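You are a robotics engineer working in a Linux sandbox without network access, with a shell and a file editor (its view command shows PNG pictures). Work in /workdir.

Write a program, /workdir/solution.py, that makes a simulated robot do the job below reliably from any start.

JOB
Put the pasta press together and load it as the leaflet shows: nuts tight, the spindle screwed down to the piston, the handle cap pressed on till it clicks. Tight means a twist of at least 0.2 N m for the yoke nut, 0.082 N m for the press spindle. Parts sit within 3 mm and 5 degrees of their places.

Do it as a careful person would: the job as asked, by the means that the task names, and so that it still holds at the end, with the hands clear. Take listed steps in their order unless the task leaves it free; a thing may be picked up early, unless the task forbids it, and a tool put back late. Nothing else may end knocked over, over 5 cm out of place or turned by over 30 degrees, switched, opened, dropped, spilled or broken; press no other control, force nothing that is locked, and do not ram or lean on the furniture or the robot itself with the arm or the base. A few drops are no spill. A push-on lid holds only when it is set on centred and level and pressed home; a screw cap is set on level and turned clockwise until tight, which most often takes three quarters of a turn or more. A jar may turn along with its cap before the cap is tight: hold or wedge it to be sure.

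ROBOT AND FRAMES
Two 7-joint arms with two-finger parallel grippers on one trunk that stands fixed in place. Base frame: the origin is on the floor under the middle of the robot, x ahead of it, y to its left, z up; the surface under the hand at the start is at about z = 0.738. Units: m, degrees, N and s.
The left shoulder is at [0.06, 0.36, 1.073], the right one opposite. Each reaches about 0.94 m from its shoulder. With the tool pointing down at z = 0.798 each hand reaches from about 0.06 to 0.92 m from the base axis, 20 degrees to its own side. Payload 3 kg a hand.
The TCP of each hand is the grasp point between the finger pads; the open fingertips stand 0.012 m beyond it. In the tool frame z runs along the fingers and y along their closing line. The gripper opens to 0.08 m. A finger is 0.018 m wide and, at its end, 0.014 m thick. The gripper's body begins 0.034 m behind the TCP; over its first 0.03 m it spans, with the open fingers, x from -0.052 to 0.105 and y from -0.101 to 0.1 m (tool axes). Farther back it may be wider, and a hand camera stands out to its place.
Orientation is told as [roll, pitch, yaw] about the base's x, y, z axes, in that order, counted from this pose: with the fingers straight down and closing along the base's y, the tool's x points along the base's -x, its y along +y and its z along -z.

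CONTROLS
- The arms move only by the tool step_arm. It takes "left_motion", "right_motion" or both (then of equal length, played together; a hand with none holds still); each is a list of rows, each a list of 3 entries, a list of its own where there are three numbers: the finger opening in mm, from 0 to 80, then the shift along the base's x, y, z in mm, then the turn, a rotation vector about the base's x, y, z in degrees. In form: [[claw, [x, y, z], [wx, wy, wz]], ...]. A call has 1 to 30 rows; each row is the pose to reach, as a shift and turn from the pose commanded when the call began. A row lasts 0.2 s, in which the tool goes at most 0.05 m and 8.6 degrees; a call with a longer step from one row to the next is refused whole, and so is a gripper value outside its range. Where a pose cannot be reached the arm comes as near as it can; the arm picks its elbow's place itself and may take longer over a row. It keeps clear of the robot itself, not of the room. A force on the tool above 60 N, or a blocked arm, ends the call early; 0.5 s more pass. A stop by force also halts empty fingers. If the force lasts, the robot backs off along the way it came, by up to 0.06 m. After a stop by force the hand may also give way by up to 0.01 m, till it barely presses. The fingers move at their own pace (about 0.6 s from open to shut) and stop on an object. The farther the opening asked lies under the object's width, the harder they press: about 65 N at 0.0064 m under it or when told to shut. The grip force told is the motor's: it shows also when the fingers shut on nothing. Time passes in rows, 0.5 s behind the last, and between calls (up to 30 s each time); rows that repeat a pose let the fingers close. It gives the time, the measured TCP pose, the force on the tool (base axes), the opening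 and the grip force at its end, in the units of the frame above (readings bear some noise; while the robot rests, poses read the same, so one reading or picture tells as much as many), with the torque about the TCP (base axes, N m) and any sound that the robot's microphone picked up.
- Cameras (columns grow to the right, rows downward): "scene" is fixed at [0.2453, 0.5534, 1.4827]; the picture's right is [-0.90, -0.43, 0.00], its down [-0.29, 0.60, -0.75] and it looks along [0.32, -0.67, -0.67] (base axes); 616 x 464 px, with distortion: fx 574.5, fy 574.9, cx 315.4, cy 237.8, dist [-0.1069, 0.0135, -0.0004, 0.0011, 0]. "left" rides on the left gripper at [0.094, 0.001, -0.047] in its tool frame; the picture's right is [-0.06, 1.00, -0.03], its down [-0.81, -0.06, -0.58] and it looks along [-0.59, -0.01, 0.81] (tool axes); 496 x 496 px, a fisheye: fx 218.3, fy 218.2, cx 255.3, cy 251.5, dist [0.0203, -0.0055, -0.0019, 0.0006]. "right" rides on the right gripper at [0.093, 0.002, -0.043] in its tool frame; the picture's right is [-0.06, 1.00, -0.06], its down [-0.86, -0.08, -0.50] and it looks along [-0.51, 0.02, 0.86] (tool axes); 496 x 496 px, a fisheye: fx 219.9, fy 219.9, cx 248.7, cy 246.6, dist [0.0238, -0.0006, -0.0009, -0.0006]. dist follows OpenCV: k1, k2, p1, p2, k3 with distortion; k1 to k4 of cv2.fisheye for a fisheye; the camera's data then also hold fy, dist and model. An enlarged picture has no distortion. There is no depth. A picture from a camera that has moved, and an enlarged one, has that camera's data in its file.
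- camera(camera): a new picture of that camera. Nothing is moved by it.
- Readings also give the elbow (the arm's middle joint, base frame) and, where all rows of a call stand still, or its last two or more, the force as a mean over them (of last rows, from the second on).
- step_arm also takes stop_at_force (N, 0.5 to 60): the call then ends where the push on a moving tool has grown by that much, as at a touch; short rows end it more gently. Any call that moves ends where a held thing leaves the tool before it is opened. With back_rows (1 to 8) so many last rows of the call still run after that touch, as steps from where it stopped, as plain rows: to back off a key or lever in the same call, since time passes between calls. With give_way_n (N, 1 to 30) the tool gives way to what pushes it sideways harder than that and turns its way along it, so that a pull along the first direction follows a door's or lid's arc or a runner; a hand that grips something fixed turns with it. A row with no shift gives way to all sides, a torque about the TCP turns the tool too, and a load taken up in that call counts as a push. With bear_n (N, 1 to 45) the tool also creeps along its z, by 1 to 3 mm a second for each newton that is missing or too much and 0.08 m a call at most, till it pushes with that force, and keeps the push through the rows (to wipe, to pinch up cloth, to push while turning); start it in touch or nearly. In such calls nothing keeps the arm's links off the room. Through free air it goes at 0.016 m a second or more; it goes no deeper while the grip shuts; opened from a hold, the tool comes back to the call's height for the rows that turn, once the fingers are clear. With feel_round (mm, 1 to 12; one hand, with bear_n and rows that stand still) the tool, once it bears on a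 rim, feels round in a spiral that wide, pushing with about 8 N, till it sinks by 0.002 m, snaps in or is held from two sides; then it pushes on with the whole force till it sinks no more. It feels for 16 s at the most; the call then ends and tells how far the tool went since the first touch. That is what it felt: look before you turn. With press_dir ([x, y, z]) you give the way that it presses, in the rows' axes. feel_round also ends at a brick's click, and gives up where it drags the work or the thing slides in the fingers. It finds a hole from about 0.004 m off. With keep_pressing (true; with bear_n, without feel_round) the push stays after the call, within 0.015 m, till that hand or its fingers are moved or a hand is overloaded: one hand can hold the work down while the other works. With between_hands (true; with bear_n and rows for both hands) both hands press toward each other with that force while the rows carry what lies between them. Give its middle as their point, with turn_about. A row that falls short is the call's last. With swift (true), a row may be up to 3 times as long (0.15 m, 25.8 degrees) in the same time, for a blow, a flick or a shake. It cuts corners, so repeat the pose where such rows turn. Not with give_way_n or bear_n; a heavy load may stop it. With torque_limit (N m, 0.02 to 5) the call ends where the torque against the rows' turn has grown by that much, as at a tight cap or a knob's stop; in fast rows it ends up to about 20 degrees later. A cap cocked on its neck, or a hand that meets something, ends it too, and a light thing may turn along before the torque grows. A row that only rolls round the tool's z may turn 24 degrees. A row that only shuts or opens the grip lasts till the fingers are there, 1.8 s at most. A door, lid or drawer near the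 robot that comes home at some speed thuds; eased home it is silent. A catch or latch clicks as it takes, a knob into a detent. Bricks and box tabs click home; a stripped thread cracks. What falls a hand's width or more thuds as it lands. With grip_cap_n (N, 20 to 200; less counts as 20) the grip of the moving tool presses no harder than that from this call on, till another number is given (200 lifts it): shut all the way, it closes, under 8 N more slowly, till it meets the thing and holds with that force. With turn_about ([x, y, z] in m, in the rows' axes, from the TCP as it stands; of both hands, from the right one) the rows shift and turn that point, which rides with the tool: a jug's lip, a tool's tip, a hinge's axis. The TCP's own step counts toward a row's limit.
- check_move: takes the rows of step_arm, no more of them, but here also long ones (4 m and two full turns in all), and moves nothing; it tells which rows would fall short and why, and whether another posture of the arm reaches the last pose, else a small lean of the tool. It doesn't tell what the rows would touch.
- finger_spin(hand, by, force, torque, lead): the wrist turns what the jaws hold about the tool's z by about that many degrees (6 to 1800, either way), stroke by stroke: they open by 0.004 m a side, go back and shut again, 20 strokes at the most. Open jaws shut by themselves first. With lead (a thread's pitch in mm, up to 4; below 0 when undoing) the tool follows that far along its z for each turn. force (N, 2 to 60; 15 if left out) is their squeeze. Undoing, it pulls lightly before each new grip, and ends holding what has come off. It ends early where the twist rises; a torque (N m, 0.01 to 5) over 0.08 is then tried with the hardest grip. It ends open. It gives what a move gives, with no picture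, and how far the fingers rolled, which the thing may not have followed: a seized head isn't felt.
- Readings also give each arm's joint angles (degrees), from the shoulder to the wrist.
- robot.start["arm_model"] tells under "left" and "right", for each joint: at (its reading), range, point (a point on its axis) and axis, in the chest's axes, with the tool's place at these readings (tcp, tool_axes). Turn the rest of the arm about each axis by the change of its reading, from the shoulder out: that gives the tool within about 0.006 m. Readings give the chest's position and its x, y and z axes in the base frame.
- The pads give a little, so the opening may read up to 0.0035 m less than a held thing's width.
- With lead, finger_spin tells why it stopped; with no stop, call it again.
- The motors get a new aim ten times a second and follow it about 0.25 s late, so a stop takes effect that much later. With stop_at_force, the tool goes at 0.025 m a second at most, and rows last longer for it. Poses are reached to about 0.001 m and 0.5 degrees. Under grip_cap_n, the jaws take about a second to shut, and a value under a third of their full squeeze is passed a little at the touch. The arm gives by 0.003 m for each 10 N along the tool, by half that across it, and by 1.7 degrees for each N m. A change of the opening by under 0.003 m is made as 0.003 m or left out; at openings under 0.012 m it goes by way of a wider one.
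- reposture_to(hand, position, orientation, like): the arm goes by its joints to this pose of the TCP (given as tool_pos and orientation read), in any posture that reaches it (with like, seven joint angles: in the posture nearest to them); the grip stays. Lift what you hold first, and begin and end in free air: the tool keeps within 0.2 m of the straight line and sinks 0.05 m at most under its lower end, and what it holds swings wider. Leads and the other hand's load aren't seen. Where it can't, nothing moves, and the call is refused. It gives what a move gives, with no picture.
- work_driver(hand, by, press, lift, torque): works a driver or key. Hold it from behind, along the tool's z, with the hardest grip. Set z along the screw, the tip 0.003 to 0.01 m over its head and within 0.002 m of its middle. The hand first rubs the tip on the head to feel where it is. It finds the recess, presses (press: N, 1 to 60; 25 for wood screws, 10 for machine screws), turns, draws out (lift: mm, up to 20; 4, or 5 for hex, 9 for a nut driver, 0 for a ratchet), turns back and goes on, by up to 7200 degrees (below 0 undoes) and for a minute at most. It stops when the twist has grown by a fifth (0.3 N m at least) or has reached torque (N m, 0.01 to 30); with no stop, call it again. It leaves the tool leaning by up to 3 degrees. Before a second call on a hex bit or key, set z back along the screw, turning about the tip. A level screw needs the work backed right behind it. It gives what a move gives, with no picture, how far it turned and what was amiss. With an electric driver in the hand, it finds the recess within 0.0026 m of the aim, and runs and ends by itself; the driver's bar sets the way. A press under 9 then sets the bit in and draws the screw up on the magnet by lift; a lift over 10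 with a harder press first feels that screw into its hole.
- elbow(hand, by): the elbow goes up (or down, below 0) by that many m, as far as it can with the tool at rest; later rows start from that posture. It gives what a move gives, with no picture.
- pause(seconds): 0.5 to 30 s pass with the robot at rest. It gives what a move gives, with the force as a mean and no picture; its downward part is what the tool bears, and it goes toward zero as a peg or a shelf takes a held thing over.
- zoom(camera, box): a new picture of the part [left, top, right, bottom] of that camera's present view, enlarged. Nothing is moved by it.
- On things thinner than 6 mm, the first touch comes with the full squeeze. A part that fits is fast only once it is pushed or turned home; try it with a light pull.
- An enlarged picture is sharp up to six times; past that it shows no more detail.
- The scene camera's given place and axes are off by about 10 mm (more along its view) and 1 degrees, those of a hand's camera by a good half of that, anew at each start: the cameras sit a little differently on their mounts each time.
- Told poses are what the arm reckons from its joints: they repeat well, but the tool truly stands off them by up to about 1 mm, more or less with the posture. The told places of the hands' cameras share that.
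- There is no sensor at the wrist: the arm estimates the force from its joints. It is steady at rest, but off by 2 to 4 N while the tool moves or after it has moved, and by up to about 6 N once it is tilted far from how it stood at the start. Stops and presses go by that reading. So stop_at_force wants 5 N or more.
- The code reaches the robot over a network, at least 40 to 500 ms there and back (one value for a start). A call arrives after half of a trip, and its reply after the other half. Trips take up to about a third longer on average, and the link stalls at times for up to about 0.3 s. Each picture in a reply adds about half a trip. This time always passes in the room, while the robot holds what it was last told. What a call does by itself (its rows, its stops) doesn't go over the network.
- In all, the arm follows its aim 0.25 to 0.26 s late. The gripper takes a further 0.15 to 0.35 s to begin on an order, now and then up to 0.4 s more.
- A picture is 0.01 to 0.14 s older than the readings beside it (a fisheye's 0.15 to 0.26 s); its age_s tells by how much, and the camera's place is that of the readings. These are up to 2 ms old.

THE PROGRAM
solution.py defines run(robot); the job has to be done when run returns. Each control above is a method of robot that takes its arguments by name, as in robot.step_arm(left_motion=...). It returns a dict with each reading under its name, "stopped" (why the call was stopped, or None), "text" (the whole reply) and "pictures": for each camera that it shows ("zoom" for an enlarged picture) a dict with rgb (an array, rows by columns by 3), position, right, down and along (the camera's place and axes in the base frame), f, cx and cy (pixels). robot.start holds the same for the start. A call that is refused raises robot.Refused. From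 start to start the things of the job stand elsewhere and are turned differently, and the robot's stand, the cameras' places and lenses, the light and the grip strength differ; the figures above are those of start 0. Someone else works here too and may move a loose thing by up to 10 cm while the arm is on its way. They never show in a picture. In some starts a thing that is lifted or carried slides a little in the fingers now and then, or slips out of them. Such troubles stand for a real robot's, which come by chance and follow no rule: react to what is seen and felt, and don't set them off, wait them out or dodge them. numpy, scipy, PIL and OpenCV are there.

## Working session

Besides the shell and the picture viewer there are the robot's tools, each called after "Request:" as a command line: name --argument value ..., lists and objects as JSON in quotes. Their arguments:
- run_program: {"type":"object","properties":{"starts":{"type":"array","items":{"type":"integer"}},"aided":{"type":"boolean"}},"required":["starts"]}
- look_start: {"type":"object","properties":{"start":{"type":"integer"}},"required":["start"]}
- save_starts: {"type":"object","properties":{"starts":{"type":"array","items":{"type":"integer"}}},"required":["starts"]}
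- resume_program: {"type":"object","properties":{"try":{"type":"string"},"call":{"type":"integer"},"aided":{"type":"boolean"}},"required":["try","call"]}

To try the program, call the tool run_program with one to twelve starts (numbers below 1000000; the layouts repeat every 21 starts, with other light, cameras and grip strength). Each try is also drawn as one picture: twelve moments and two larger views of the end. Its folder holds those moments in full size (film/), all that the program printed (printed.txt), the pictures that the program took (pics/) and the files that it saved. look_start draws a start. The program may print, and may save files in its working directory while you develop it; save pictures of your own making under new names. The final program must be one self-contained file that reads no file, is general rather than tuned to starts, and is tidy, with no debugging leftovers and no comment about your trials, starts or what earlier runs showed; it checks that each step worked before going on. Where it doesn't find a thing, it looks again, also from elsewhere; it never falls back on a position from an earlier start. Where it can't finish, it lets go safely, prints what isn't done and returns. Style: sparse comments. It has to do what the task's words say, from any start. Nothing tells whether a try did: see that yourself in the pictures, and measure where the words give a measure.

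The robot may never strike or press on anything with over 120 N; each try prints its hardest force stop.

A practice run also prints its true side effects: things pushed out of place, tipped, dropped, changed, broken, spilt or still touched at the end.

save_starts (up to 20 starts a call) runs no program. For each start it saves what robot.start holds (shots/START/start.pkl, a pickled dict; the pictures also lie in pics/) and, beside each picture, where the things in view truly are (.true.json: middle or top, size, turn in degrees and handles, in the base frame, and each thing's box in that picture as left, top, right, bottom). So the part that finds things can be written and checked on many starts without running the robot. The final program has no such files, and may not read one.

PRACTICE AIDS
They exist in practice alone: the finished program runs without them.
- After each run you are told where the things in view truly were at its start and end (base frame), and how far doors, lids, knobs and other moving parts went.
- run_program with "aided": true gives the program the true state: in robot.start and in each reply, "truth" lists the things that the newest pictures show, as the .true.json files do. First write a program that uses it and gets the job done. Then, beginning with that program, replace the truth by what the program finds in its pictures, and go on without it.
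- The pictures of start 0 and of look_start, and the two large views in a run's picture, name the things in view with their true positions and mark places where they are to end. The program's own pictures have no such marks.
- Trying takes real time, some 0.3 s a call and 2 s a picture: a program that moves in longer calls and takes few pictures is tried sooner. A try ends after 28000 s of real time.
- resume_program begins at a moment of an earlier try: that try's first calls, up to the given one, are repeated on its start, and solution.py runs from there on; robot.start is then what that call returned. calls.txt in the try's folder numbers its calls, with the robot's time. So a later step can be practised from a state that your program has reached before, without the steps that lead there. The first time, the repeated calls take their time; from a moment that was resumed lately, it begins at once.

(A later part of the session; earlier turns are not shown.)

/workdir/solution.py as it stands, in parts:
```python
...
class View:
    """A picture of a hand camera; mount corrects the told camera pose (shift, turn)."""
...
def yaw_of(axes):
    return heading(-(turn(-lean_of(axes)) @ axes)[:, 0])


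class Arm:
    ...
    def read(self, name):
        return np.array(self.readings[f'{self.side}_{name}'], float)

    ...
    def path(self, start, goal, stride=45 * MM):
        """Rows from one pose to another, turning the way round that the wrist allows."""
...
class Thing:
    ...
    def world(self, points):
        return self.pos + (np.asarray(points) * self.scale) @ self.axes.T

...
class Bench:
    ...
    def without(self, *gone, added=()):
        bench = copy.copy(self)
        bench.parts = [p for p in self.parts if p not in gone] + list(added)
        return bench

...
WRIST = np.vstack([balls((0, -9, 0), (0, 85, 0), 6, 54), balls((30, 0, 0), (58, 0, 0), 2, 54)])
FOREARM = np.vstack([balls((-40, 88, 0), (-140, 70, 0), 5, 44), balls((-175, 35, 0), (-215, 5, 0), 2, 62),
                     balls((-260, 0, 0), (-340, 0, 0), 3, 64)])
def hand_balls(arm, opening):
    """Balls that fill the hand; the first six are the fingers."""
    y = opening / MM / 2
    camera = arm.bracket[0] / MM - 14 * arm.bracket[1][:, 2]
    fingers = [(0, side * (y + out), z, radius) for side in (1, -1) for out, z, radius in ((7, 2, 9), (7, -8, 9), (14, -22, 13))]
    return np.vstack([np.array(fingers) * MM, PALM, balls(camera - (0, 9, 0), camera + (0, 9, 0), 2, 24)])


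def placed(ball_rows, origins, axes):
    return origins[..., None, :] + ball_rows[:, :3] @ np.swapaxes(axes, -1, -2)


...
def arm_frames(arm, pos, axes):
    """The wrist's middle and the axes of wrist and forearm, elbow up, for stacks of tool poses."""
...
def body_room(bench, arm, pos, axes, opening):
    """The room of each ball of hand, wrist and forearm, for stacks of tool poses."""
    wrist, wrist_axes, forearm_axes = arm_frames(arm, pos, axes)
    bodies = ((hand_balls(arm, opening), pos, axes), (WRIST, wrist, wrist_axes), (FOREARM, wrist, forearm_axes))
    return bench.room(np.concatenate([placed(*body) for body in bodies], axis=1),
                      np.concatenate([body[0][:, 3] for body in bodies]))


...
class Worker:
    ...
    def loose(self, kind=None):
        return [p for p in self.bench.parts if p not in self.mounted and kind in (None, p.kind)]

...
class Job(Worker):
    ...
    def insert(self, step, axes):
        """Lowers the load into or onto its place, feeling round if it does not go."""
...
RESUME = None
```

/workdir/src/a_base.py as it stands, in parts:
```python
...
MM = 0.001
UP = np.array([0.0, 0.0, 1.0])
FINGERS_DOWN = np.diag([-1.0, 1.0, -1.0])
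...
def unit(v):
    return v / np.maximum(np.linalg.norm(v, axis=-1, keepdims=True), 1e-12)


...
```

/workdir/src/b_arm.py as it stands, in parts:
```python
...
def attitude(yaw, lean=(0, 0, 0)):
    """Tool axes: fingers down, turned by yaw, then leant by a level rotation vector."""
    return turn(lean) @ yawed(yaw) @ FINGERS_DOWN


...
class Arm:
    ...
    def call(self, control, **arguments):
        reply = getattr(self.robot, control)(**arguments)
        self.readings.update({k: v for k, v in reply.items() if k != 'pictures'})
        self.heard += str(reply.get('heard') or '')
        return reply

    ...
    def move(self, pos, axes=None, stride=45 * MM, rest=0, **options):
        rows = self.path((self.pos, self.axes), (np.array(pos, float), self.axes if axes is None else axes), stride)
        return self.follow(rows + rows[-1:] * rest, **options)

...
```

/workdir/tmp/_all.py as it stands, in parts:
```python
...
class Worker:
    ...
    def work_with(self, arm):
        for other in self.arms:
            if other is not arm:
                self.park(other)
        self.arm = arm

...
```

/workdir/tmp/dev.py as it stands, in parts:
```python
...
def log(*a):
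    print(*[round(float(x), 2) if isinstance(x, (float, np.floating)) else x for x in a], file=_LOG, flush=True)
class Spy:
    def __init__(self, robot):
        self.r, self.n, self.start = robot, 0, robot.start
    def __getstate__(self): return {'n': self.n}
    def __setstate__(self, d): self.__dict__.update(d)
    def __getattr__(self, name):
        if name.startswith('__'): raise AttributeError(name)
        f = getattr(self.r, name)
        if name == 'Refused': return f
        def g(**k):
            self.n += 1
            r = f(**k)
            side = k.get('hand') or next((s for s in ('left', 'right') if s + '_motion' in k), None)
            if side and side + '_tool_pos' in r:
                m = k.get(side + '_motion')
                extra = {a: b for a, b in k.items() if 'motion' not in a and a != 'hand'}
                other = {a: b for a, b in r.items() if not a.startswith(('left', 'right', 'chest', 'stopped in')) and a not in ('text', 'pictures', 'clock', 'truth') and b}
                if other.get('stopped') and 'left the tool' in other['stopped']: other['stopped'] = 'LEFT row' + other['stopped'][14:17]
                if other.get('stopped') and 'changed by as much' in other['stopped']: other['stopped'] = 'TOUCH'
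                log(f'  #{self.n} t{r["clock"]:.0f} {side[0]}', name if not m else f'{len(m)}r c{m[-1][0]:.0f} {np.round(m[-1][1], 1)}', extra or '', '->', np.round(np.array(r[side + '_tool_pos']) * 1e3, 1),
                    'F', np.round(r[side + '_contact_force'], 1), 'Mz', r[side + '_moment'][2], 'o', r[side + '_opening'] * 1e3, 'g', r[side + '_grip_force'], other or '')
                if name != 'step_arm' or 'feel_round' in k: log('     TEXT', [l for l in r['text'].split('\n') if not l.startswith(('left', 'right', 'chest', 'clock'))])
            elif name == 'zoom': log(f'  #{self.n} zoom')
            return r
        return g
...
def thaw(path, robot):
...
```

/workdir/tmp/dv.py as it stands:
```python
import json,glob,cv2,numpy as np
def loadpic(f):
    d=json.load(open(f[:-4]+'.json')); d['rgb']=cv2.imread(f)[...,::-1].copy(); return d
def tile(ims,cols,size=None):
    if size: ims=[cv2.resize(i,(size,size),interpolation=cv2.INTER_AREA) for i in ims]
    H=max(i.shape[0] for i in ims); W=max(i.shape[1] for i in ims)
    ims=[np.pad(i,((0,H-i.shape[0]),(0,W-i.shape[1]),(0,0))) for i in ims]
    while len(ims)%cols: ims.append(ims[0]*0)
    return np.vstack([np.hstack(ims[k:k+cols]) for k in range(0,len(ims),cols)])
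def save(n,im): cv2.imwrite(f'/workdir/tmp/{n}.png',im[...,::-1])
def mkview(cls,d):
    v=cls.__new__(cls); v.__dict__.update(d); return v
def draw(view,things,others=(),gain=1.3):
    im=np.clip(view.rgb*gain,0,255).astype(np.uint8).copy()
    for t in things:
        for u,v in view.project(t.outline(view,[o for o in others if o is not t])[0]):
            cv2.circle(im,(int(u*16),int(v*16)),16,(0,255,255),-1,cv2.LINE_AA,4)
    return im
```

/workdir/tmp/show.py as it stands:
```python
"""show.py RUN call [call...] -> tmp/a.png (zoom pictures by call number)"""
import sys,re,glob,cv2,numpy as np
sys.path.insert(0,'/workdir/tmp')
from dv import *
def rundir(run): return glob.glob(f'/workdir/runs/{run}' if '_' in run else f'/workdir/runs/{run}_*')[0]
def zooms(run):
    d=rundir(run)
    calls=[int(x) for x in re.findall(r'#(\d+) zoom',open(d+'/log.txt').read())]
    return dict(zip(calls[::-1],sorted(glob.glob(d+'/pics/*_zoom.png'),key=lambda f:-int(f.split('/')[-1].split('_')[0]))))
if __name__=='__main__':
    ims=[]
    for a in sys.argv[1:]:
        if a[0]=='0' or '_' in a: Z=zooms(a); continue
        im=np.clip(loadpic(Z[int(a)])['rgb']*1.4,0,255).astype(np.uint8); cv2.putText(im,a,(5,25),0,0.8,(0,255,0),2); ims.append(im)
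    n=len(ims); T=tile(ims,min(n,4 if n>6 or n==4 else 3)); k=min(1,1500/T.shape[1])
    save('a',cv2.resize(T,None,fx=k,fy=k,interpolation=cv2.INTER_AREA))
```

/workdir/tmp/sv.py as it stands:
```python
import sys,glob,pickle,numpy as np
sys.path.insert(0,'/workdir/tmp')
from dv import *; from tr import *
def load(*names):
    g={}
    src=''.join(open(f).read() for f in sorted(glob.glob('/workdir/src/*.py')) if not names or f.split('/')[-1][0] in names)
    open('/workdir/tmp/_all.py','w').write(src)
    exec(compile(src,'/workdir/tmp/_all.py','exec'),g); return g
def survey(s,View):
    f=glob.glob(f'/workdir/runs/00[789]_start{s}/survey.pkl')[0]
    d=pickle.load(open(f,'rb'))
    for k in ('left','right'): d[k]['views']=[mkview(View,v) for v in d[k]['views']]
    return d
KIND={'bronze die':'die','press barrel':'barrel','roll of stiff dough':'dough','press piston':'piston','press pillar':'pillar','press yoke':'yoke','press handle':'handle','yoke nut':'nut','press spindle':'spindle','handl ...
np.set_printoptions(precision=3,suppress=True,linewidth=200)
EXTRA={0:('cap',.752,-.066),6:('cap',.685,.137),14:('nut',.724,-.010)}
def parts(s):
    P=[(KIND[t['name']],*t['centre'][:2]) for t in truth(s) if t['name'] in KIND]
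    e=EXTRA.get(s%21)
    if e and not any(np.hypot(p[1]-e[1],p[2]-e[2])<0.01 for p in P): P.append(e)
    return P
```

View /workdir/runs/025_start19/film.png

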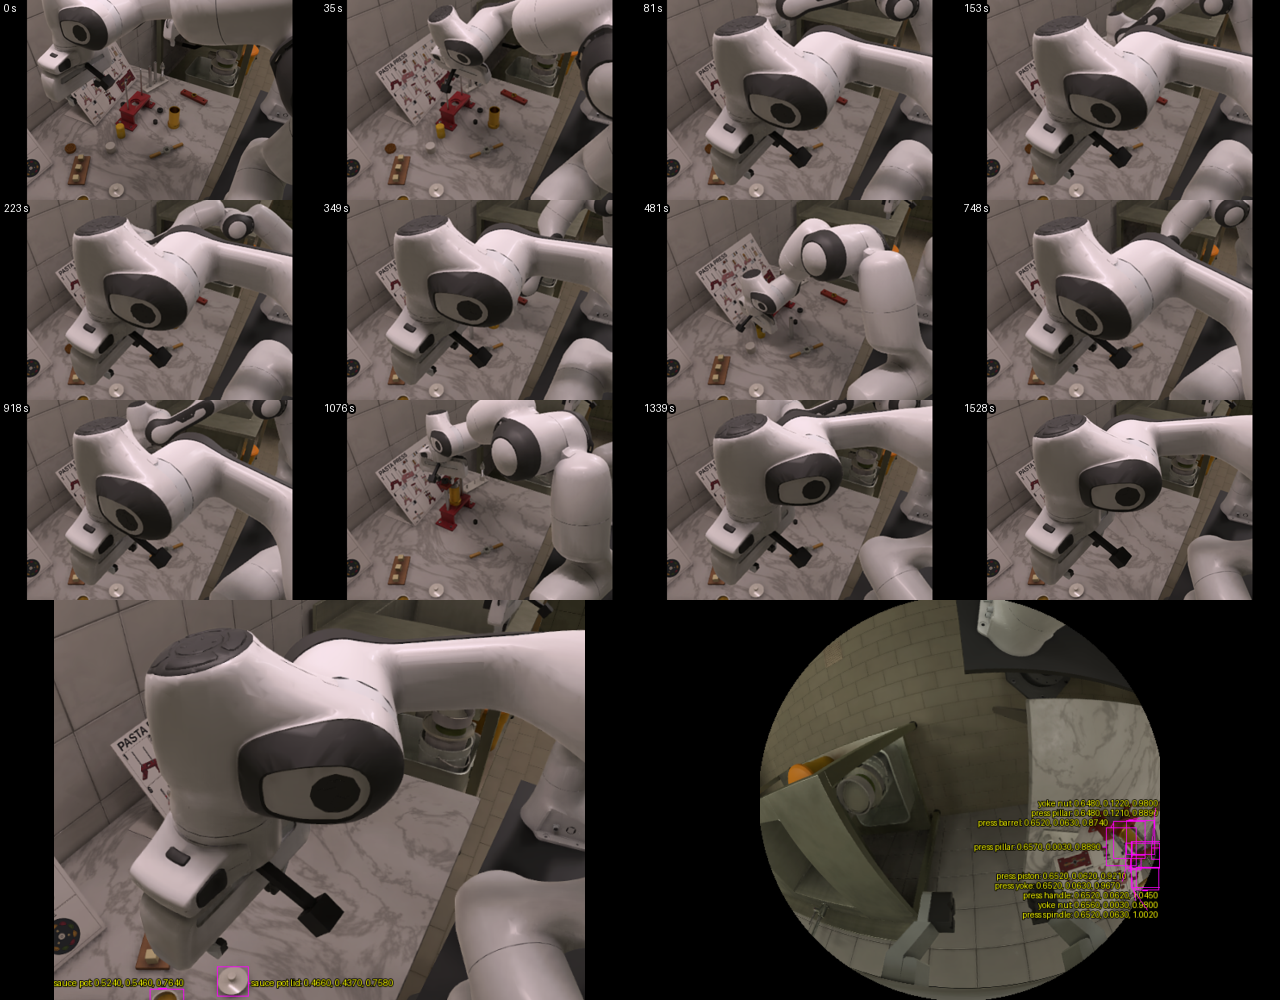

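```bash
cd /workdir; tmp/lg 025_start9 SURVEY | grep -v "^ #" | head -40; echo; tmp/lg 025_start0 SURVEY | grep -v "^ #" | head -90
```

```text
SURVEY 735.32 [647.61 98.93 735.32] 100.05 0.43 [('pillar', 1.26), ('handle', 1.2), ('cap', 1.16), ('piston', 1.13), ('nut', 1.12), ('nut', 1.03), ('yoke', 0.98), ('die', 0.97), ('dough', 0.95), ('pillar', 0.93), ('barrel', 0.86), ('spindle', 0.79)]
CHECKPOINT survey call 58
STUCK []
CHECKPOINT 0 call 58
PICK die 31.55 left 0 0 [669.3 237.1 735.32]
sight die [-0.5 -0.01] 0.0 0.62 0.99
TROUBLE <run_path>.Trouble: the die is not where it was
CHECKPOINT trouble66 call 66
stock yoke [-0.01 -0.03 0. ] 0.98
stock piston [0.11 0.02 0. ] 1.13
stock die [0.15 -0.09 0. ] 0.93
stock handle [0.16 0.34 0. ] 1.11
stock barrel [0.23 -0.35 0. ] 1.07
stock nut [0.55 -0.12 0. ] 0.78
stock dough [-0. -1.23 0. ] 0.87
PICK die 31.91 left 0 0 [668.96 237. 735.32]
sight die [-0.07 0.01] 0.0 0.62 1.03
TROUBLE <run_path>.Trouble: the die is not where it was
CHECKPOINT trouble87 call 87
stock die [-0.02 0.06 0. ] 0.92
stock piston [0. 0.07 0. ] 1.12
stock yoke [0. 0.09 0. ] 0.99
stock dough [-0.08 0.08 0. ] 0.83
stock barrel [0.02 0.14 0. ] 1.08
stock nut [-0.15 0.09 0. ] 0.74
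stock handle [-0.02 0.18 0. ] 1.14
PICK die 31.58 left 0 0 [668.87 237.07 735.32]
sight die [0.01 -0.24] 0.0 0.6 0.96
TROUBLE <run_path>.Trouble: the die is not where it was
CHECKPOINT trouble107 call 107
stock piston [-0.08 0.06 0. ] 1.15
stock handle [-0.09 -0.05 0. ] 1.16
stock barrel [-0.08 0.08 0. ] 1.14
stock yoke [-0.12 -0.03 0. ] 1.0
stock nut [0.12 0.21 0. ] 0.9
stock die [-0.06 0.32 0. ] 0.95
stock dough [0.03 0.46 0. ] 0.93
PICK die 31.17 left 0 0 [668.82 237.15 735.32]
sight die [0.05 -0.25] 0.0 0.61 0.98
TROUBLE <run_path>.Trouble: the die is not where it was

SURVEY 738.01 [694.55 -68.21 738.01] 96.14 0.43 [('pillar', 1.28), ('pillar', 1.28), ('barrel', 1.16), ('spindle', 1.16), ('handle', 1.11), ('dough', 1.04), ('nut', 1.02), ('die', 0.93), ('yoke', 0.92), ('nut', 0.87), ('cap', 0.81), ('piston', 0.71)]
CHECKPOINT survey call 60
STUCK ['cap']
RAKE cap [('r', 0, 0, 80), ('r', 0, 0, 40), ('r', 0, 0, 80), ('r', 0, 0, 80)]
PICK pillar 3.16 right 0 0 [778.23 -213.11 749.07]
sight pillar [1.64 0.27] 0.0 0.61 1.73
opening 16.6 17.31
PUSH cap Push(site=0, angle=80, length=0.034) 7.62 80.0 4.0
in hand pillar [0.29 -0.43 -0.69] 0.15 0.6
sight cap [-0.44 0.61] 0.0 0.65 1.33
sight cap [-0.02 0.16] 0.0 0.57 1.19
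sight cap [5.3 -2.07] 0.0 0.62 1.23
PUSH cap Push(site=0, angle=40, length=0.034) 8.72 40.0 4.0
in hand pillar [-0.01 0.31 0.04] 0.03 0.61
sight cap [-0.27 0.06] 0.0 0.73 1.51
sight cap [0.23 -0.22] 0.0 0.61 1.23
sight cap [0.49 -0.71] 0.0 0.58 1.15
PUSH cap Push(site=0, angle=80, length=0.034) 7.82 80.0 4.0
in hand pillar [-0.02 0.09 -0.05] 0.01 0.56
sight cap [0.45 -0.11] 0.0 0.73 1.48
sight cap [-0.12 -0.11] 0.0 0.63 1.22
sight cap [-1.77 -0.47] 0.0 0.65 1.31
PUSH cap Push(site=0, angle=80, length=0.034) 11.29 80.0 9.0
in hand pillar [-0.08 0.11 -0.09] 0.01 0.61
sight cap [0.18 0.05] 0.0 0.76 1.52
sight cap [-0.24 0.1 ] 0.0 0.63 1.28
sight cap [1.25 -1.13] 0.0 0.61 1.22
SET DOWN pillar [460. 85.89 738.01]
in hand pillar [0.09 0.33 0.1 ] -0.01 0.65
foot [0.44 0.64 0.15]
sight pillar [-0.03 -0.26] 0.0 0.68 1.88
STUCK []
CHECKPOINT 0 call 139
PICK die 15.45 left 0 0 [433.38 -278.09 738.01]
sight die [0.49 -1.23] 0.0 0.7 1.31
opening 45.1 46.15
in hand die [0.03 -0.17 0.05] -0.05 0.62
stand [0.94 -0.82] -0.13 0.5
foot [0.37 -0.56 74.42] 74
gauge die [-0.03 -0.02 74.83] 74 0.57
CHECKPOINT 1 call 162
PICK barrel 9.31 right 0 0 [577.85 184.58 738.01]
sight barrel [0.18 0.91] 0.0 0.71 1.57
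opening 47.7 48.07
in hand barrel [-0.06 0.19 -0. ] 0.03 0.45
stand [0.47 0.51] -0.06 0.45
foot [-0.08 -0.35 95.59] 80
in hand barrel [0.09 0.1 0.02] -0.03 0.45
stand [0.14 0.3 ] -0.26 0.44
foot [0.87 -0.23 95.36] 80
in hand barrel [0.14 -0.17 0.09] -0.05 0.45
stand [0.29 0.31] -0.24 0.46
foot [1.43 -0.29 95.06] 80
in hand barrel [-0.19 -0.06 0.01] -0.09 0.44
stand [0.31 0.27] -0.1 0.47
foot [-0.68 0.23 95.47] 80
in hand barrel [-0.48 -0.04 -0.08] -0.14 0.44
stand [-0.3 0.16] -0.69 0.44
foot [-0.15 -0.24 95.55] 80
in hand barrel [-0.38 0.25 -0.26] -0.14 0.43
stand [0.44 0.41] -0.11 0.45
foot [0.31 -0.9 95.61] 80
in hand barrel [0.06 -0.01 -0.18] -0.05 0.44
stand [0.31 0.42] -0.08 0.47
foot [0.72 0.62 95.9 ] 80
in hand barrel [0.33 -0.23 -0.19] 0.11 0.44
stand [0.32 0.1 ] -0.2 0.46
foot [-0.33 -0.66 96.21] 80
in hand barrel [0.1 0.07 -0.14] 0.14 0.45
stand [0.07 0.21] -0.27 0.46
foot [1.75 -1.16 96.03] 80
in hand barrel [0.37 -0.24 -0.04] 0.12 0.45
stand [0.71 0.45] 0.02 0.48
foot [-1. 1.12 96.39] 80
TROUBLE <run_path>.Trouble: the barrel does not go into its place
CHECKPOINT trouble250 call 250
SET DOWN barrel [400. 285.89 738.01]
in hand barrel [-0.9 0.15 -0.03] -0.1 0.44
foot [-0.6 0.2 15.3]
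TROUBLE <run_path>.Trouble: the barrel could not be set down
CHECKPOINT trouble257 call 257
SET DOWN barrel [400. 285.89 738.01]
in hand barrel [-0.07 0.21 -0.04] 0.02 0.44
foot [0.47 0.68 15.23]
TROUBLE <run_path>.Trouble: the barrel could not be set down
CHECKPOINT trouble263 call 263
SET DOWN barrel [400. 285.89 738.01]
in hand barrel [0.19 -0.06 -0.04] 0.03 0.44
foot [0.37 -0.05 15.27]
TROUBLE <run_path>.Trouble: the barrel could not be set down
```

```bash
cd /workdir && tmp/lg 025_start9 "PICK die" "TROUBLE" | head -12; echo; tmp/lg 025_start0 "PICK barrel" "^foot" | head -20; grep -A12 "PICK barrel" runs/025_start0/log.txt | grep zoom; grep "in hand barrel" runs/025_start{4,19}/log.txt
```

```text
PICK die 31.55 left 0 0 [669.3 237.1 735.32]
 #59 t136 r 20r c80 [-200. -500. 67.] -> [330. -499.8 1150. ] F [2.2 -0.9 1.3] Mz 0.08 o 80.0 g 0.1 
 #60 t142 l 22r c80 [339.4 -263. -40.4] -> [669.6 237. 1109.4] F [-0.2 -2. 2.4] Mz -0.01 o 80.0 g 0.0 
 #61 t144 l 9r c80 [-0. 0. -323.2] -> [669.5 236.7 786. ] F [0.4 -0.2 0.9] Mz -0.24 o 80.0 g 0.0 
sight die [-0.5 -0.01] 0.0 0.62 0.99
 #65 t148 l 4r c64 [-0.5 0.1 0.1] -> [669.5 237. 786.2] F [0.8 -0.4 0.6] Mz -0.27 o 64.0 g 0.1 
 #66 t149 l 9r c64 [-0.1 0. -32. ] S10 -> [669.6 236.5 784.6] F [0.1 -0.1 0.7] Mz -0.22 o 64.0 g 0.0 {'stopped': 'stopped in row 2 (left hand): the arm was blocked; the commanded pose is now the measured one', 'stops so far': 1}
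TROUBLE <run_path>.Trouble: the die is not where it was
PICK die 31.91 left 0 0 [668.96 237. 735.32]
 #82 t189 l 20r c80 [-19.8 0.4 -239. ] -> [669.2 236.7 786.2] F [-0.5 -3.4 0.3] Mz -0.14 o 80.0 g 0.0 {'stops so far': 1}
sight die [-0.07 0.01] 0.0 0.62 1.03
 #86 t194 l 4r c64 [-0.1 0.1 0. ] -> [669. 237. 786.4] F [-0.4 -3.4 0.3] Mz -0.14 o 64.0 g 0.1 {'stops so far': 1}

PICK barrel 9.31 right 0 0 [577.85 184.58 738.01]
 #163 t338 l 22r c62 [-274.4 426.7 294.9] -> [421.2 357.4 1149.2] F [2. -1.9 0.9] Mz -0.18 o 62.2 g 0.1 
 #164 t340 l 7r c62 [-91.4 142.4 0.3] -> [329.5 500.1 1149.9] F [0.5 -1.1 -0.4] Mz -0.11 o 62.2 g 0.1 
 #165 t346 r 22r c80 [246.5 683.1 -12. ] -> [576. 182.5 1138.1] F [-1.8 0.7 -0.7] Mz -0.08 o 79.5 g 0.1 
 #166 t348 r 8r c80 [1.6 1.7 -268.9] -> [577. 184.9 869.4] F [0.5 0.1 1.3] Mz 0.14 o 79.5 g 0.1 
sight barrel [0.18 0.91] 0.0 0.71 1.57
 #170 t353 r 4r c64 [0.3 0.9 -0. ] -> [577.7 185.7 869.2] F [-0.3 -0.8 0.1] Mz 0.11 o 63.6 g 0.0 
 #171 t356 r 12r c64 [0.1 -0. -46.1] S10 -> [578.2 185.4 823.6] F [-0.5 0.8 0. ] Mz 0.23 o 63.6 g 0.1 
 #172 t358 r 5r c0 [0. 0. 0.] -> [578.2 185.4 823.7] F [-1.1 0.4 0.3] Mz 0.21 o 47.7 g 65.0 
opening 47.7 48.07
 #173 t361 r 11r c0 [0. 0. 50.] -> [578. 185.1 873.1] F [0. 1.9 -7.5] Mz -0.19 o 47.7 g 63.1 
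 #174 t366 r 22r c0 [116.7 -253.8 186.3] -> [694.7 -68.2 1059.3] F [-0.6 0.4 -4.5] Mz 0.0 o 47.7 g 62.8 
 #175 t368 r 5r c0 [-0. -0. -136.2] -> [694.7 -68.7 922.6] F [0.2 1. -5.1] Mz -0.01 o 47.7 g 63.6 
in hand barrel [-0.06 0.19 -0. ] 0.03 0.45
stand [0.47 0.51] -0.06 0.45
 #181 t373 r 3r c0 [0.6 0.4 -6.8] -> [695. -68.2 916.8] F [-0.6 1.7 -5.7] Mz -0.03 o 47.7 g 63.0 
 #182 t375 r 22r c0 [0. 0.1 -21.4] S7 -> [695.4 -68.2 915.6] F [0.4 1.1 -4. ] Mz 0.08 o 47.7 g 62.8 TOUCH
foot [-0.08 -0.35 95.59] 80
  #169 zoom
runs/025_start4/log.txt:in hand barrel [ 0.6  -0.12 -0.59] 0.17 0.66
runs/025_start19/log.txt:in hand barrel [ 0.44 -0.26  0.16] 0.19 0.56
```

```bash
cd /workdir && grep -A22 "PICK barrel" runs/025_start0/log.txt | grep zoom; grep -B4 "in hand barrel" runs/025_start19/log.txt | grep zoom; python tmp/show.py 025_start0 178 179 180
```

```text
  #169 zoom
  #178 zoom
  #179 zoom
  #180 zoom
  #175 zoom
  #176 zoom
```

View /workdir/tmp/a.png

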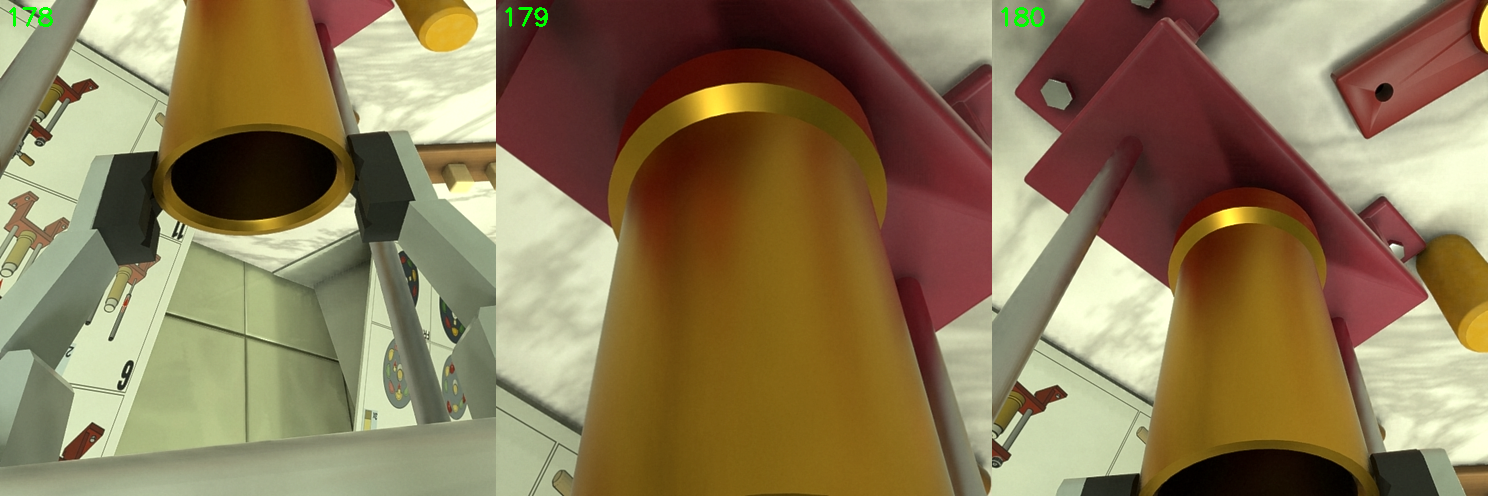

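```bash
cd /workdir && cat tmp/t5.py | head -50; cat tmp/dv.py; ls runs/025_start9/ runs/025_start9/film; cat runs/025_start9/calls.txt | sed -n 60,70p
```

```text
from sv import *
import time,types,os
from multiprocessing import Pool
globals().update(load(*'abcdef'))
BR={}
def scene(s):
    if not os.path.exists('br.pkl'):
        D={}
        for k in range(21):
            d=survey(k,View); D[k]=((d['left']['z']+d['right']['z'])/2,{q:d[q]['bracket'] for q in ('left','right')})
        pickle.dump(D,open('br.pkl','wb'))
    z,br=pickle.load(open('br.pkl','rb'))[s]
    sc,pos,ax=pickle.load(open('stands.pkl','rb'))[s]; st=Thing('stand',sc,pos,ax)
    T=[Thing(KIND[t['name']],sc,at_height(t['centre'],t['foot_top_z'][0]),yawed(t['yaw'])) for t in truth(s) if t['name'] in KIND]
    if len(T)<12: e=EXTRA[s]; T.append(Thing(e[0],sc,(*e[1:],z)))
    B=Bench(z,st,Thing('board',sc,*pickle.load(open('boards.pkl','rb'))[s]) if os.path.exists('boards.pkl') else st,T); B.map_clutter(pickle.load(open('reliefs.pkl','rb'))[s])
    arms=[]
    for side,sg in (('left',1),('right',-1)):
        a=Arm.__new__(Arm); a.side,a.sign,a.shoulder,a.bracket=side,sg,np.array([.06,.36*sg,1.073]),br[side]; arms.append(a)
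    return B,tuple(arms)
def d(r): return 'inf' if r.cost==np.inf else f'{r.cost:.0f}{r.hold.arm.side[0]}{r.hold.tilt or ""}'+(f'@{r.hold.site}' if r.hold.site else '')
def job(s):
    cv2.setNumThreads(1)
    B,arms=scene(s); st=B.stand; out=[]; t0=time.time(); L=B
    for step in STEPS:
        t=min((t for t in L.parts if t.kind==step.kind and t in B.parts),key=lambda t:route(L.without(t),holds(arms,t.kind,t.scale),t).cost); L=L.without(t); H=holds(arms,t.kind,t.scale)
        both=route(L,H,t,mounting(L,step))
        if both.cost>25:
            pick=route(L,H,t); now=route(B.without(t),H,t)
            txt=f'{step.kind}{st.local(t.pos)[:2].round().astype(int)} both {d(both)} pick {d(pick)} now {d(now)}'
            if now.cost>AWKWARD:
                for a in arms:
                    t1=time.time(); c,P=plan_raking(B.without(t),Hold(a,'pillar',st.scale),arms,t)
                    txt+=f' | {a.side[0]} {c:.0f} '+' '.join(f'{heading(p.way):.0f}/{np.degrees(np.arccos(min(1,p.axes[2,2]))):.0f}' for p in P)+f' {time.time()-t1:.0f}s'
            else:
                r,there=relay(B.without(t) if pick.cost>AWKWARD else L,L,H,t,mounting(L,step)); txt+=f' relay {d(r)}'
            out.append(f'{s} '+txt)
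        L=L.without(added=[seated(st,step,step.home)])
    return '\n'.join(out)+f'   ({time.time()-t0:.0f}s)'
if __name__=='__main__':
    scene(0)
    for r in Pool(2).imap(job,[int(a) for a in sys.argv[1:]] or range(21)): print(r,flush=True)
import json,glob,cv2,numpy as np
def loadpic(f):
    d=json.load(open(f[:-4]+'.json')); d['rgb']=cv2.imread(f)[...,::-1].copy(); return d
def tile(ims,cols,size=None):
    if size: ims=[cv2.resize(i,(size,size),interpolation=cv2.INTER_AREA) for i in ims]
    H=max(i.shape[0] for i in ims); W=max(i.shape[1] for i in ims)
    ims=[np.pad(i,((0,H-i.shape[0]),(0,W-i.shape[1]),(0,0))) for i in ims]
    while len(ims)%cols: ims.append(ims[0]*0)
    return np.vstack([np.hstack(ims[k:k+cols]) for k in range(0,len(ims),cols)])
def save(n,im): cv2.imwrite(f'/workdir/tmp/{n}.png',im[...,::-1])
def mkview(cls,d):
    v=cls.__new__(cls); v.__dict__.update(d); return v
def draw(view,things,others=(),gain=1.3):
    im=np.clip(view.rgb*gain,0,255).astype(np.uint8).copy()
    for t in things:
        for u,v in view.project(t.outline(view,[o for o in others if o is not t])[0]):
            cv2.circle(im,(int(u*16),int(v*16)),16,(0,255,255),-1,cv2.LINE_AA,4)
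    return im
runs/025_start9/:
calls.txt
cp_0.pkl
cp_survey.pkl
cp_trouble107.pkl
cp_trouble128.pkl
cp_trouble149.pkl
cp_trouble170.pkl
cp_trouble66.pkl
cp_trouble87.pkl
film
film.png
final.png
log.txt
pics
printed.txt
solution.py

runs/025_start9/film:
00_0s.png
01_17s.png
02_37s.png
03_65s.png
04_80s.png
05_100s.png
06_153s.png
07_189s.png
08_224s.png
09_280s.png
10_331s.png
11_390s.png
60 141.5 s step_arm
61 144.0 s step_arm
62 145.1 s pause
63 146.3 s pause
64 146.4 s zoom
65 148.2 s step_arm
66 149.2 s step_arm
67 150.6 s step_arm
68 153.1 s step_arm
69 158.3 s step_arm
70 161.1 s step_arm
```

View /workdir/runs/025_start9/film.png

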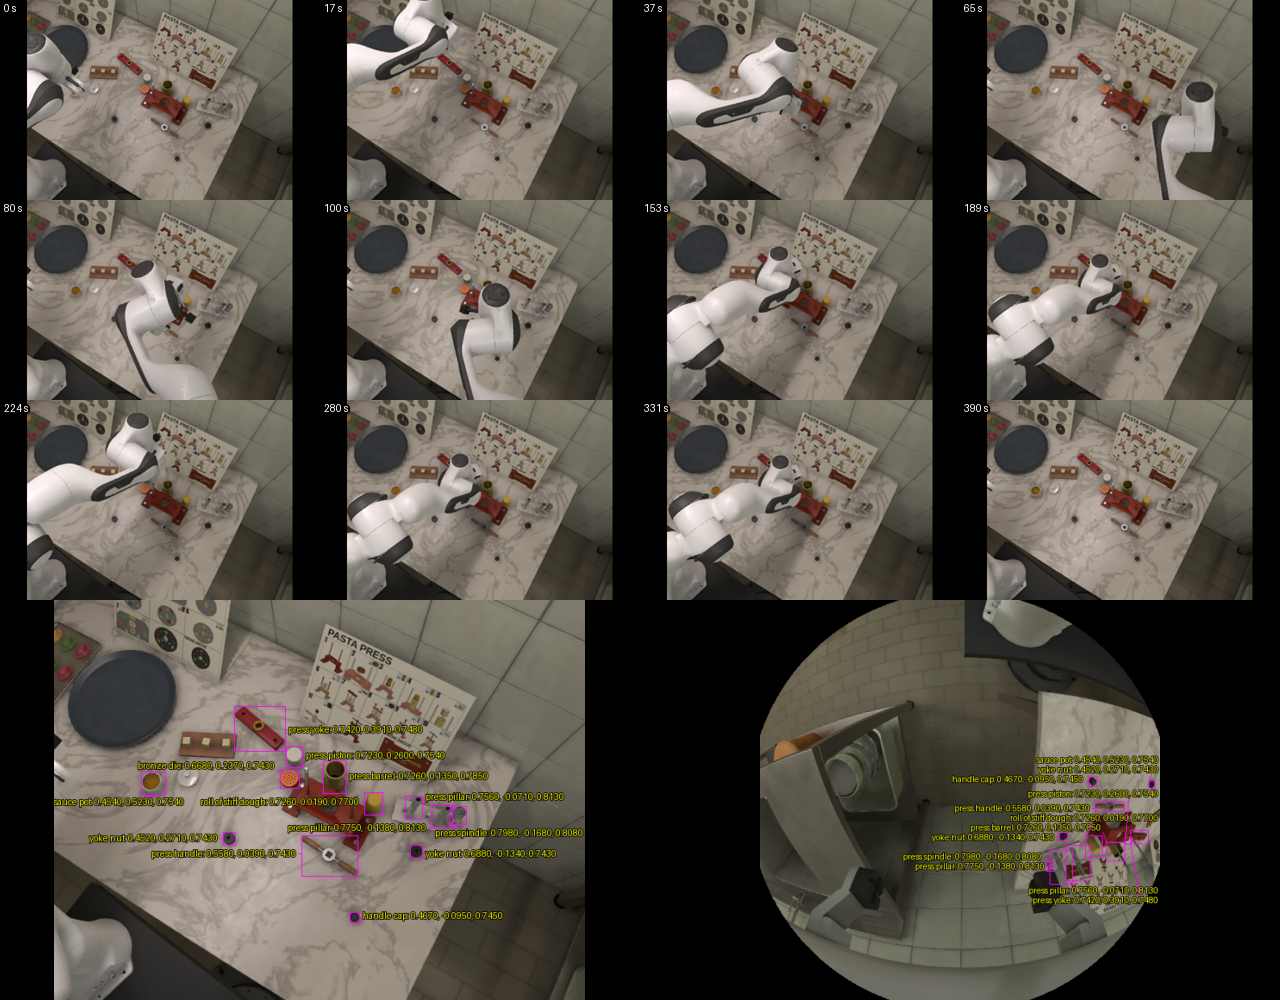

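```bash
cd /workdir && grep "blocked" runs/025_start9/log.txt | cut -c1-210; cat > tmp/cp.py <<'E'
"""load a checkpoint offline: from cp import *; j=cp('025_start9','trouble66')"""
import os,sys,glob
os.environ['OMP_NUM_THREADS']=os.environ['OPENBLAS_NUM_THREADS']='1'
sys.path.insert(0,'/workdir/tmp')
from dv import *
os.chdir('/workdir/tmp')
_src=''.join(open(f).read() for f in sorted(glob.glob('/workdir/src/*.py')))+open('/workdir/tmp/dev.py').read()
G={'__name__':'sol'}; exec(compile(_src,'/workdir/solution.py','exec'),G); globals().update({k:v for k,v in G.items() if not k.startswith('__')})
G['log']=lambda *a:print(*[round(float(x), 2) if isinstance(x, (float, np.floating)) else x for x in a])
def cp(run,name): return thaw(f'/workdir/runs/{run}/cp_{name}.pkl',None)
from show import zooms
def pic(run,call,arm): return View(loadpic(zooms(run)[call]),arm.mount)
E
cat > tmp/u1.py <<'E'
from cp import *
j=cp('025_start9','trouble66'); a=j.arm; B=j.bench; die=j.loose('die')[0]
print(a.pos, yaw_of(a.axes), a.readings['left_joint angles'], a.readings['left_elbow'])
for dz in (0,-0.03):
    pos=(a.pos+[0,0,dz])[None]; axes=a.axes[None]
    r=body_room(B.without(die),a,pos,axes,0.064)[0]
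    wrist, wa, fa = arm_frames(a,pos,axes)
    bodies = ((hand_balls(a, .064), pos, axes), (WRIST, wrist, wa), (FOREARM, wrist, fa))
    P=np.concatenate([placed(*b) for b in bodies],axis=1)[0]; R=np.concatenate([b[0] for b in bodies])
    print('n',len(hand_balls(a,.064)),len(WRIST),len(FOREARM),'wrist',wrist*1e3)
    for k in np.argsort(r)[:6]: print(k,r[k]*1e3,R[k]*1e3,P[k]*1e3)
print('rod',B.stand.world([[60,0,244],[-60,0,244]])*1e3)
E
python tmp/u1.py
```

```text
  #66 t149 l 9r c64 [ -0.1   0.  -32. ] {'stop_at_force': 10} -> [669.6 236.5 784.6] F [ 0.1 -0.1  0.7] Mz -0.22 o 64.0 g 0.0 {'stopped': 'stopped in row 2 (left hand): the arm was blocked; the commanded pose i
  #87 t196 l 9r c64 [ -0.   0. -32.] {'stop_at_force': 10} -> [660.1 233.  784.4] F [-0.2 -1.1 -0.7] Mz -0.21 o 64.0 g 0.0 {'stopped': 'stopped in row 4 (left hand): the arm was blocked (forearm on something ou
  #107 t241 l 9r c64 [  0.1   0.  -32. ] {'stop_at_force': 10} -> [658.9 231.9 782.7] F [ 0.6 -0.7  0.6] Mz -0.35 o 64.0 g 0.2 {'stopped': 'stopped in row 5 (left hand): the arm was blocked (forearm on somethin
  #128 t287 l 9r c64 [ -0.   -0.1 -32. ] {'stop_at_force': 10} -> [658.8 233.  784.9] F [ 0.9  0.9 -0.6] Mz -0.22 o 64.0 g 0.2 {'stopped': 'stopped in row 4 (left hand): the arm was blocked; the commanded pose 
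  #149 t331 l 9r c64 [  0.  -0. -32.] {'stop_at_force': 10} -> [668.6 235.4 776.8] F [-1.4 -1.4  0.1] Mz -0.2 o 64.0 g 0.0 {'stopped': 'stopped in row 4 (left hand): the arm was blocked; the commanded pose is n
  #170 t377 l 9r c64 [ -0.   -0.2 -32. ] {'stop_at_force': 10} -> [667.9 236.9 759.2] F [-1.8 -0.3 -0.1] Mz -0.27 o 64.0 g 0.1 {'stopped': 'stopped in row 8 (left hand): the arm was blocked; the commanded pose 
[0.67 0.24 0.78] -120.0000872665069 [38.4, 42.3, -27.3, 108.5, 31.0, 36.6, -128.3] [0.2931, 0.2238, 1.257]
n 78 8 10 wrist [[582.89 254.01 991.41]]
19 14.166293183102951 [ -7.  91. -46.  14.] [744.8  184.91 830.75]
53 14.631571251794256 [  0.  80. -66.  26.] [738.72 196.46 850.74]
18 18.156942565246034 [ -7.  77. -46.  14.] [732.67 191.91 830.72]
37 18.677775059556367 [-41.   8. -58.  14.] [655.89 196.96 842.54]
0 19.65091345932757 [ 0. 39.  2.  9.] [703.38 217.   782.67]
83 21.169079578708097 [ 0. 85.  0. 54.] [565.85 170.73 991.31]
n 78 8 10 wrist [[582.9  254.02 961.41]]
37 3.515459380949519 [-41.   8. -58.  14.] [655.89 196.96 812.54]
38 5.962837370531089 [-41.   8. -70.  14.] [655.86 196.95 824.54]
62 9.295893948578694 [  0.  77. -88.  30.] [736.07 197.94 842.73]
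0 9.69222759027968 [ 0. 39.  2.  9.] [703.38 217.   752.67]
53 11.610328153256452 [  0.  80. -66.  26.] [738.72 196.46 820.74]
34 12.599556854366737 [-41.  -8. -58.  14.] [642.03 204.96 812.51]
rod [[642.81 158.76 979.43]
 [652.42  39.09 979.43]]
```

```bash
cd /workdir
python - <<'E'
import re
p='/workdir/tmp/dev.py'; s=open(p).read()
s=s.replace("""'g', r[side + '_grip_force'], other or '')""","""'g', r[side + '_grip_force'], 'sw', _swivel(r, side), other or '')""")
s=s.replace("class Spy:","""def _swivel(r, side):
    sh = np.array([0.06, 0.36 if side == 'left' else -0.36, 1.073]); e = np.array(r[side + '_elbow']) - sh
    ax = Rotation.from_euler('xyz', r[side + '_orientation'], degrees=True).as_matrix() @ FINGERS_DOWN
    w = np.array(r[side + '_tool_pos']) - 0.207 * ax[:, 2] - sh
    q = r[side + '_joint angles']
    return f'{e @ unit(np.cross(UP, w)) * 1e3:.0f}/{q[4]:.0f}/{q[6]:.0f}'
class Spy:""")
open(p,'w').write(s)
E
cat > tmp/x5.py <<'E'
def run(robot):
    job = thaw(RESUME, robot); a = job.arms[0]; job.work_with(a)
    def el(by=0.2):
        r = a.call('elbow', hand=a.side, by=by); log('   q', a.read('joint angles'), a.read('elbow'))
    a.move([0.669, 0.237, 1.11], attitude(-120))
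    el(); el()
    a.move([0.669, 0.237, 0.95]); log('   q', a.read('joint angles'))
    a.move([0.669, 0.237, 0.86], rest=10); log('   q', a.read('joint angles'))
    a.move([0.669, 0.237, 0.86], rest=20); log('   q', a.read('joint angles'))
    el()
    a.move([0.669, 0.237, 0.83], stride=5*MM, rest=2); log('   q', a.read('joint angles'))
    a.move([0.669, 0.237, 1.11])
    for p, yaw, lean in (([0.45, 0.3, 1.1], 90, (0,0,0)), ([0.45, 0.0, 1.1], -170, (0,0,0)), ([0.45, 0.0, 1.1], 40, (0,0,0)), ([0.5, 0.3, 1.1], -90, (25,0,0)), ([0.5, 0.3, 1.1], -90, (-25,0,0))):
        a.move(p, attitude(yaw, lean)); el()
        w, wa, fa = arm_frames(a, a.pos, a.axes); log('model elbow', w - 0.3928 * fa[:, 0])
        a.move(np.array(p) - 0.22 * UP, rest=5); log('   q', a.read('joint angles')); el(); a.move(p)
E
tmp/build 025_start9 survey tmp/x5.py
```

```text
CHECKPOINT survey call 58
```

Request:
resume_program --try "025_start9" --call 58

```text
start 9: the program ran to its end; ended at 196 s after 38 calls; force stops 0; side effects: none; picture: runs/026_start9/film.png
truly, at the start (base frame, m): bronze die middle [0.668, 0.237, 0.743], turned -71.0 degrees; press barrel middle [0.726, 0.135, 0.785], turned 119.0 degrees; roll of stiff dough middle [0.726, 0.019, 0.77], turned 125.0 degrees; press piston middle [0.723, 0.26, 0.754], turned 117.0 degrees; press pillar middle [0.756, -0.071, 0.813], turned 55.0 degrees; press pillar middle [0.775, -0.138, 0.813], turned 162.0 degrees; press yoke middle [0.742, 0.391, 0.748], turned 83.0 degrees; press handle middle [0.558, 0.039, 0.743], turned -90.0 degrees; yoke nut middle [0.452, 0.271, 0.743], turned 78.0 degrees; yoke nut middle [0.688, -0.134, 0.743], turned -114.0 degrees; press spindle middle [0.798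, -0.168, 0.808], turned -150.0 degrees; handle cap middle [0.467, -0.095, 0.745], turned -168.0 degrees; sauce pot lid middle [0.523, 0.465, 0.749], turned -86.0 degrees; sauce pot middle [0.454, 0.523, 0.754], turned -127.0 degrees
truly, at the end (base frame, m): bronze die middle [0.668, 0.237, 0.743], turned -71.0 degrees; press barrel middle [0.726, 0.135, 0.785], turned 119.0 degrees; roll of stiff dough middle [0.726, 0.019, 0.77], turned 125.0 degrees; press piston middle [0.723, 0.26, 0.754], turned 117.0 degrees; press pillar middle [0.756, -0.071, 0.813], turned 55.0 degrees; press pillar middle [0.775, -0.138, 0.813], turned 162.0 degrees; press yoke middle [0.742, 0.391, 0.748], turned 83.0 degrees; press handle middle [0.558, 0.039, 0.743], turned -90.0 degrees; yoke nut middle [0.452, 0.271, 0.743], turned 78.0 degrees; yoke nut middle [0.688, -0.134, 0.743], turned -114.0 degrees; press spindle middle [0.798, -0.168, 0.808], turned -150.0 degrees; handle cap middle [0.467, -0.095, 0.745], turned -168.0 degrees; sauce pot lid middle [0.523, 0.465, 0.749], turned -86.0 degrees; hard cheese cube middle [0.653, 0.431, 0.756], turned -57.0 degrees; hard cheese cube middle [0.625, 0.478, 0.756], turned -65.0 degrees; sauce pot middle [0.454, 0.523, 0.754], turned -127.0 degrees
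```

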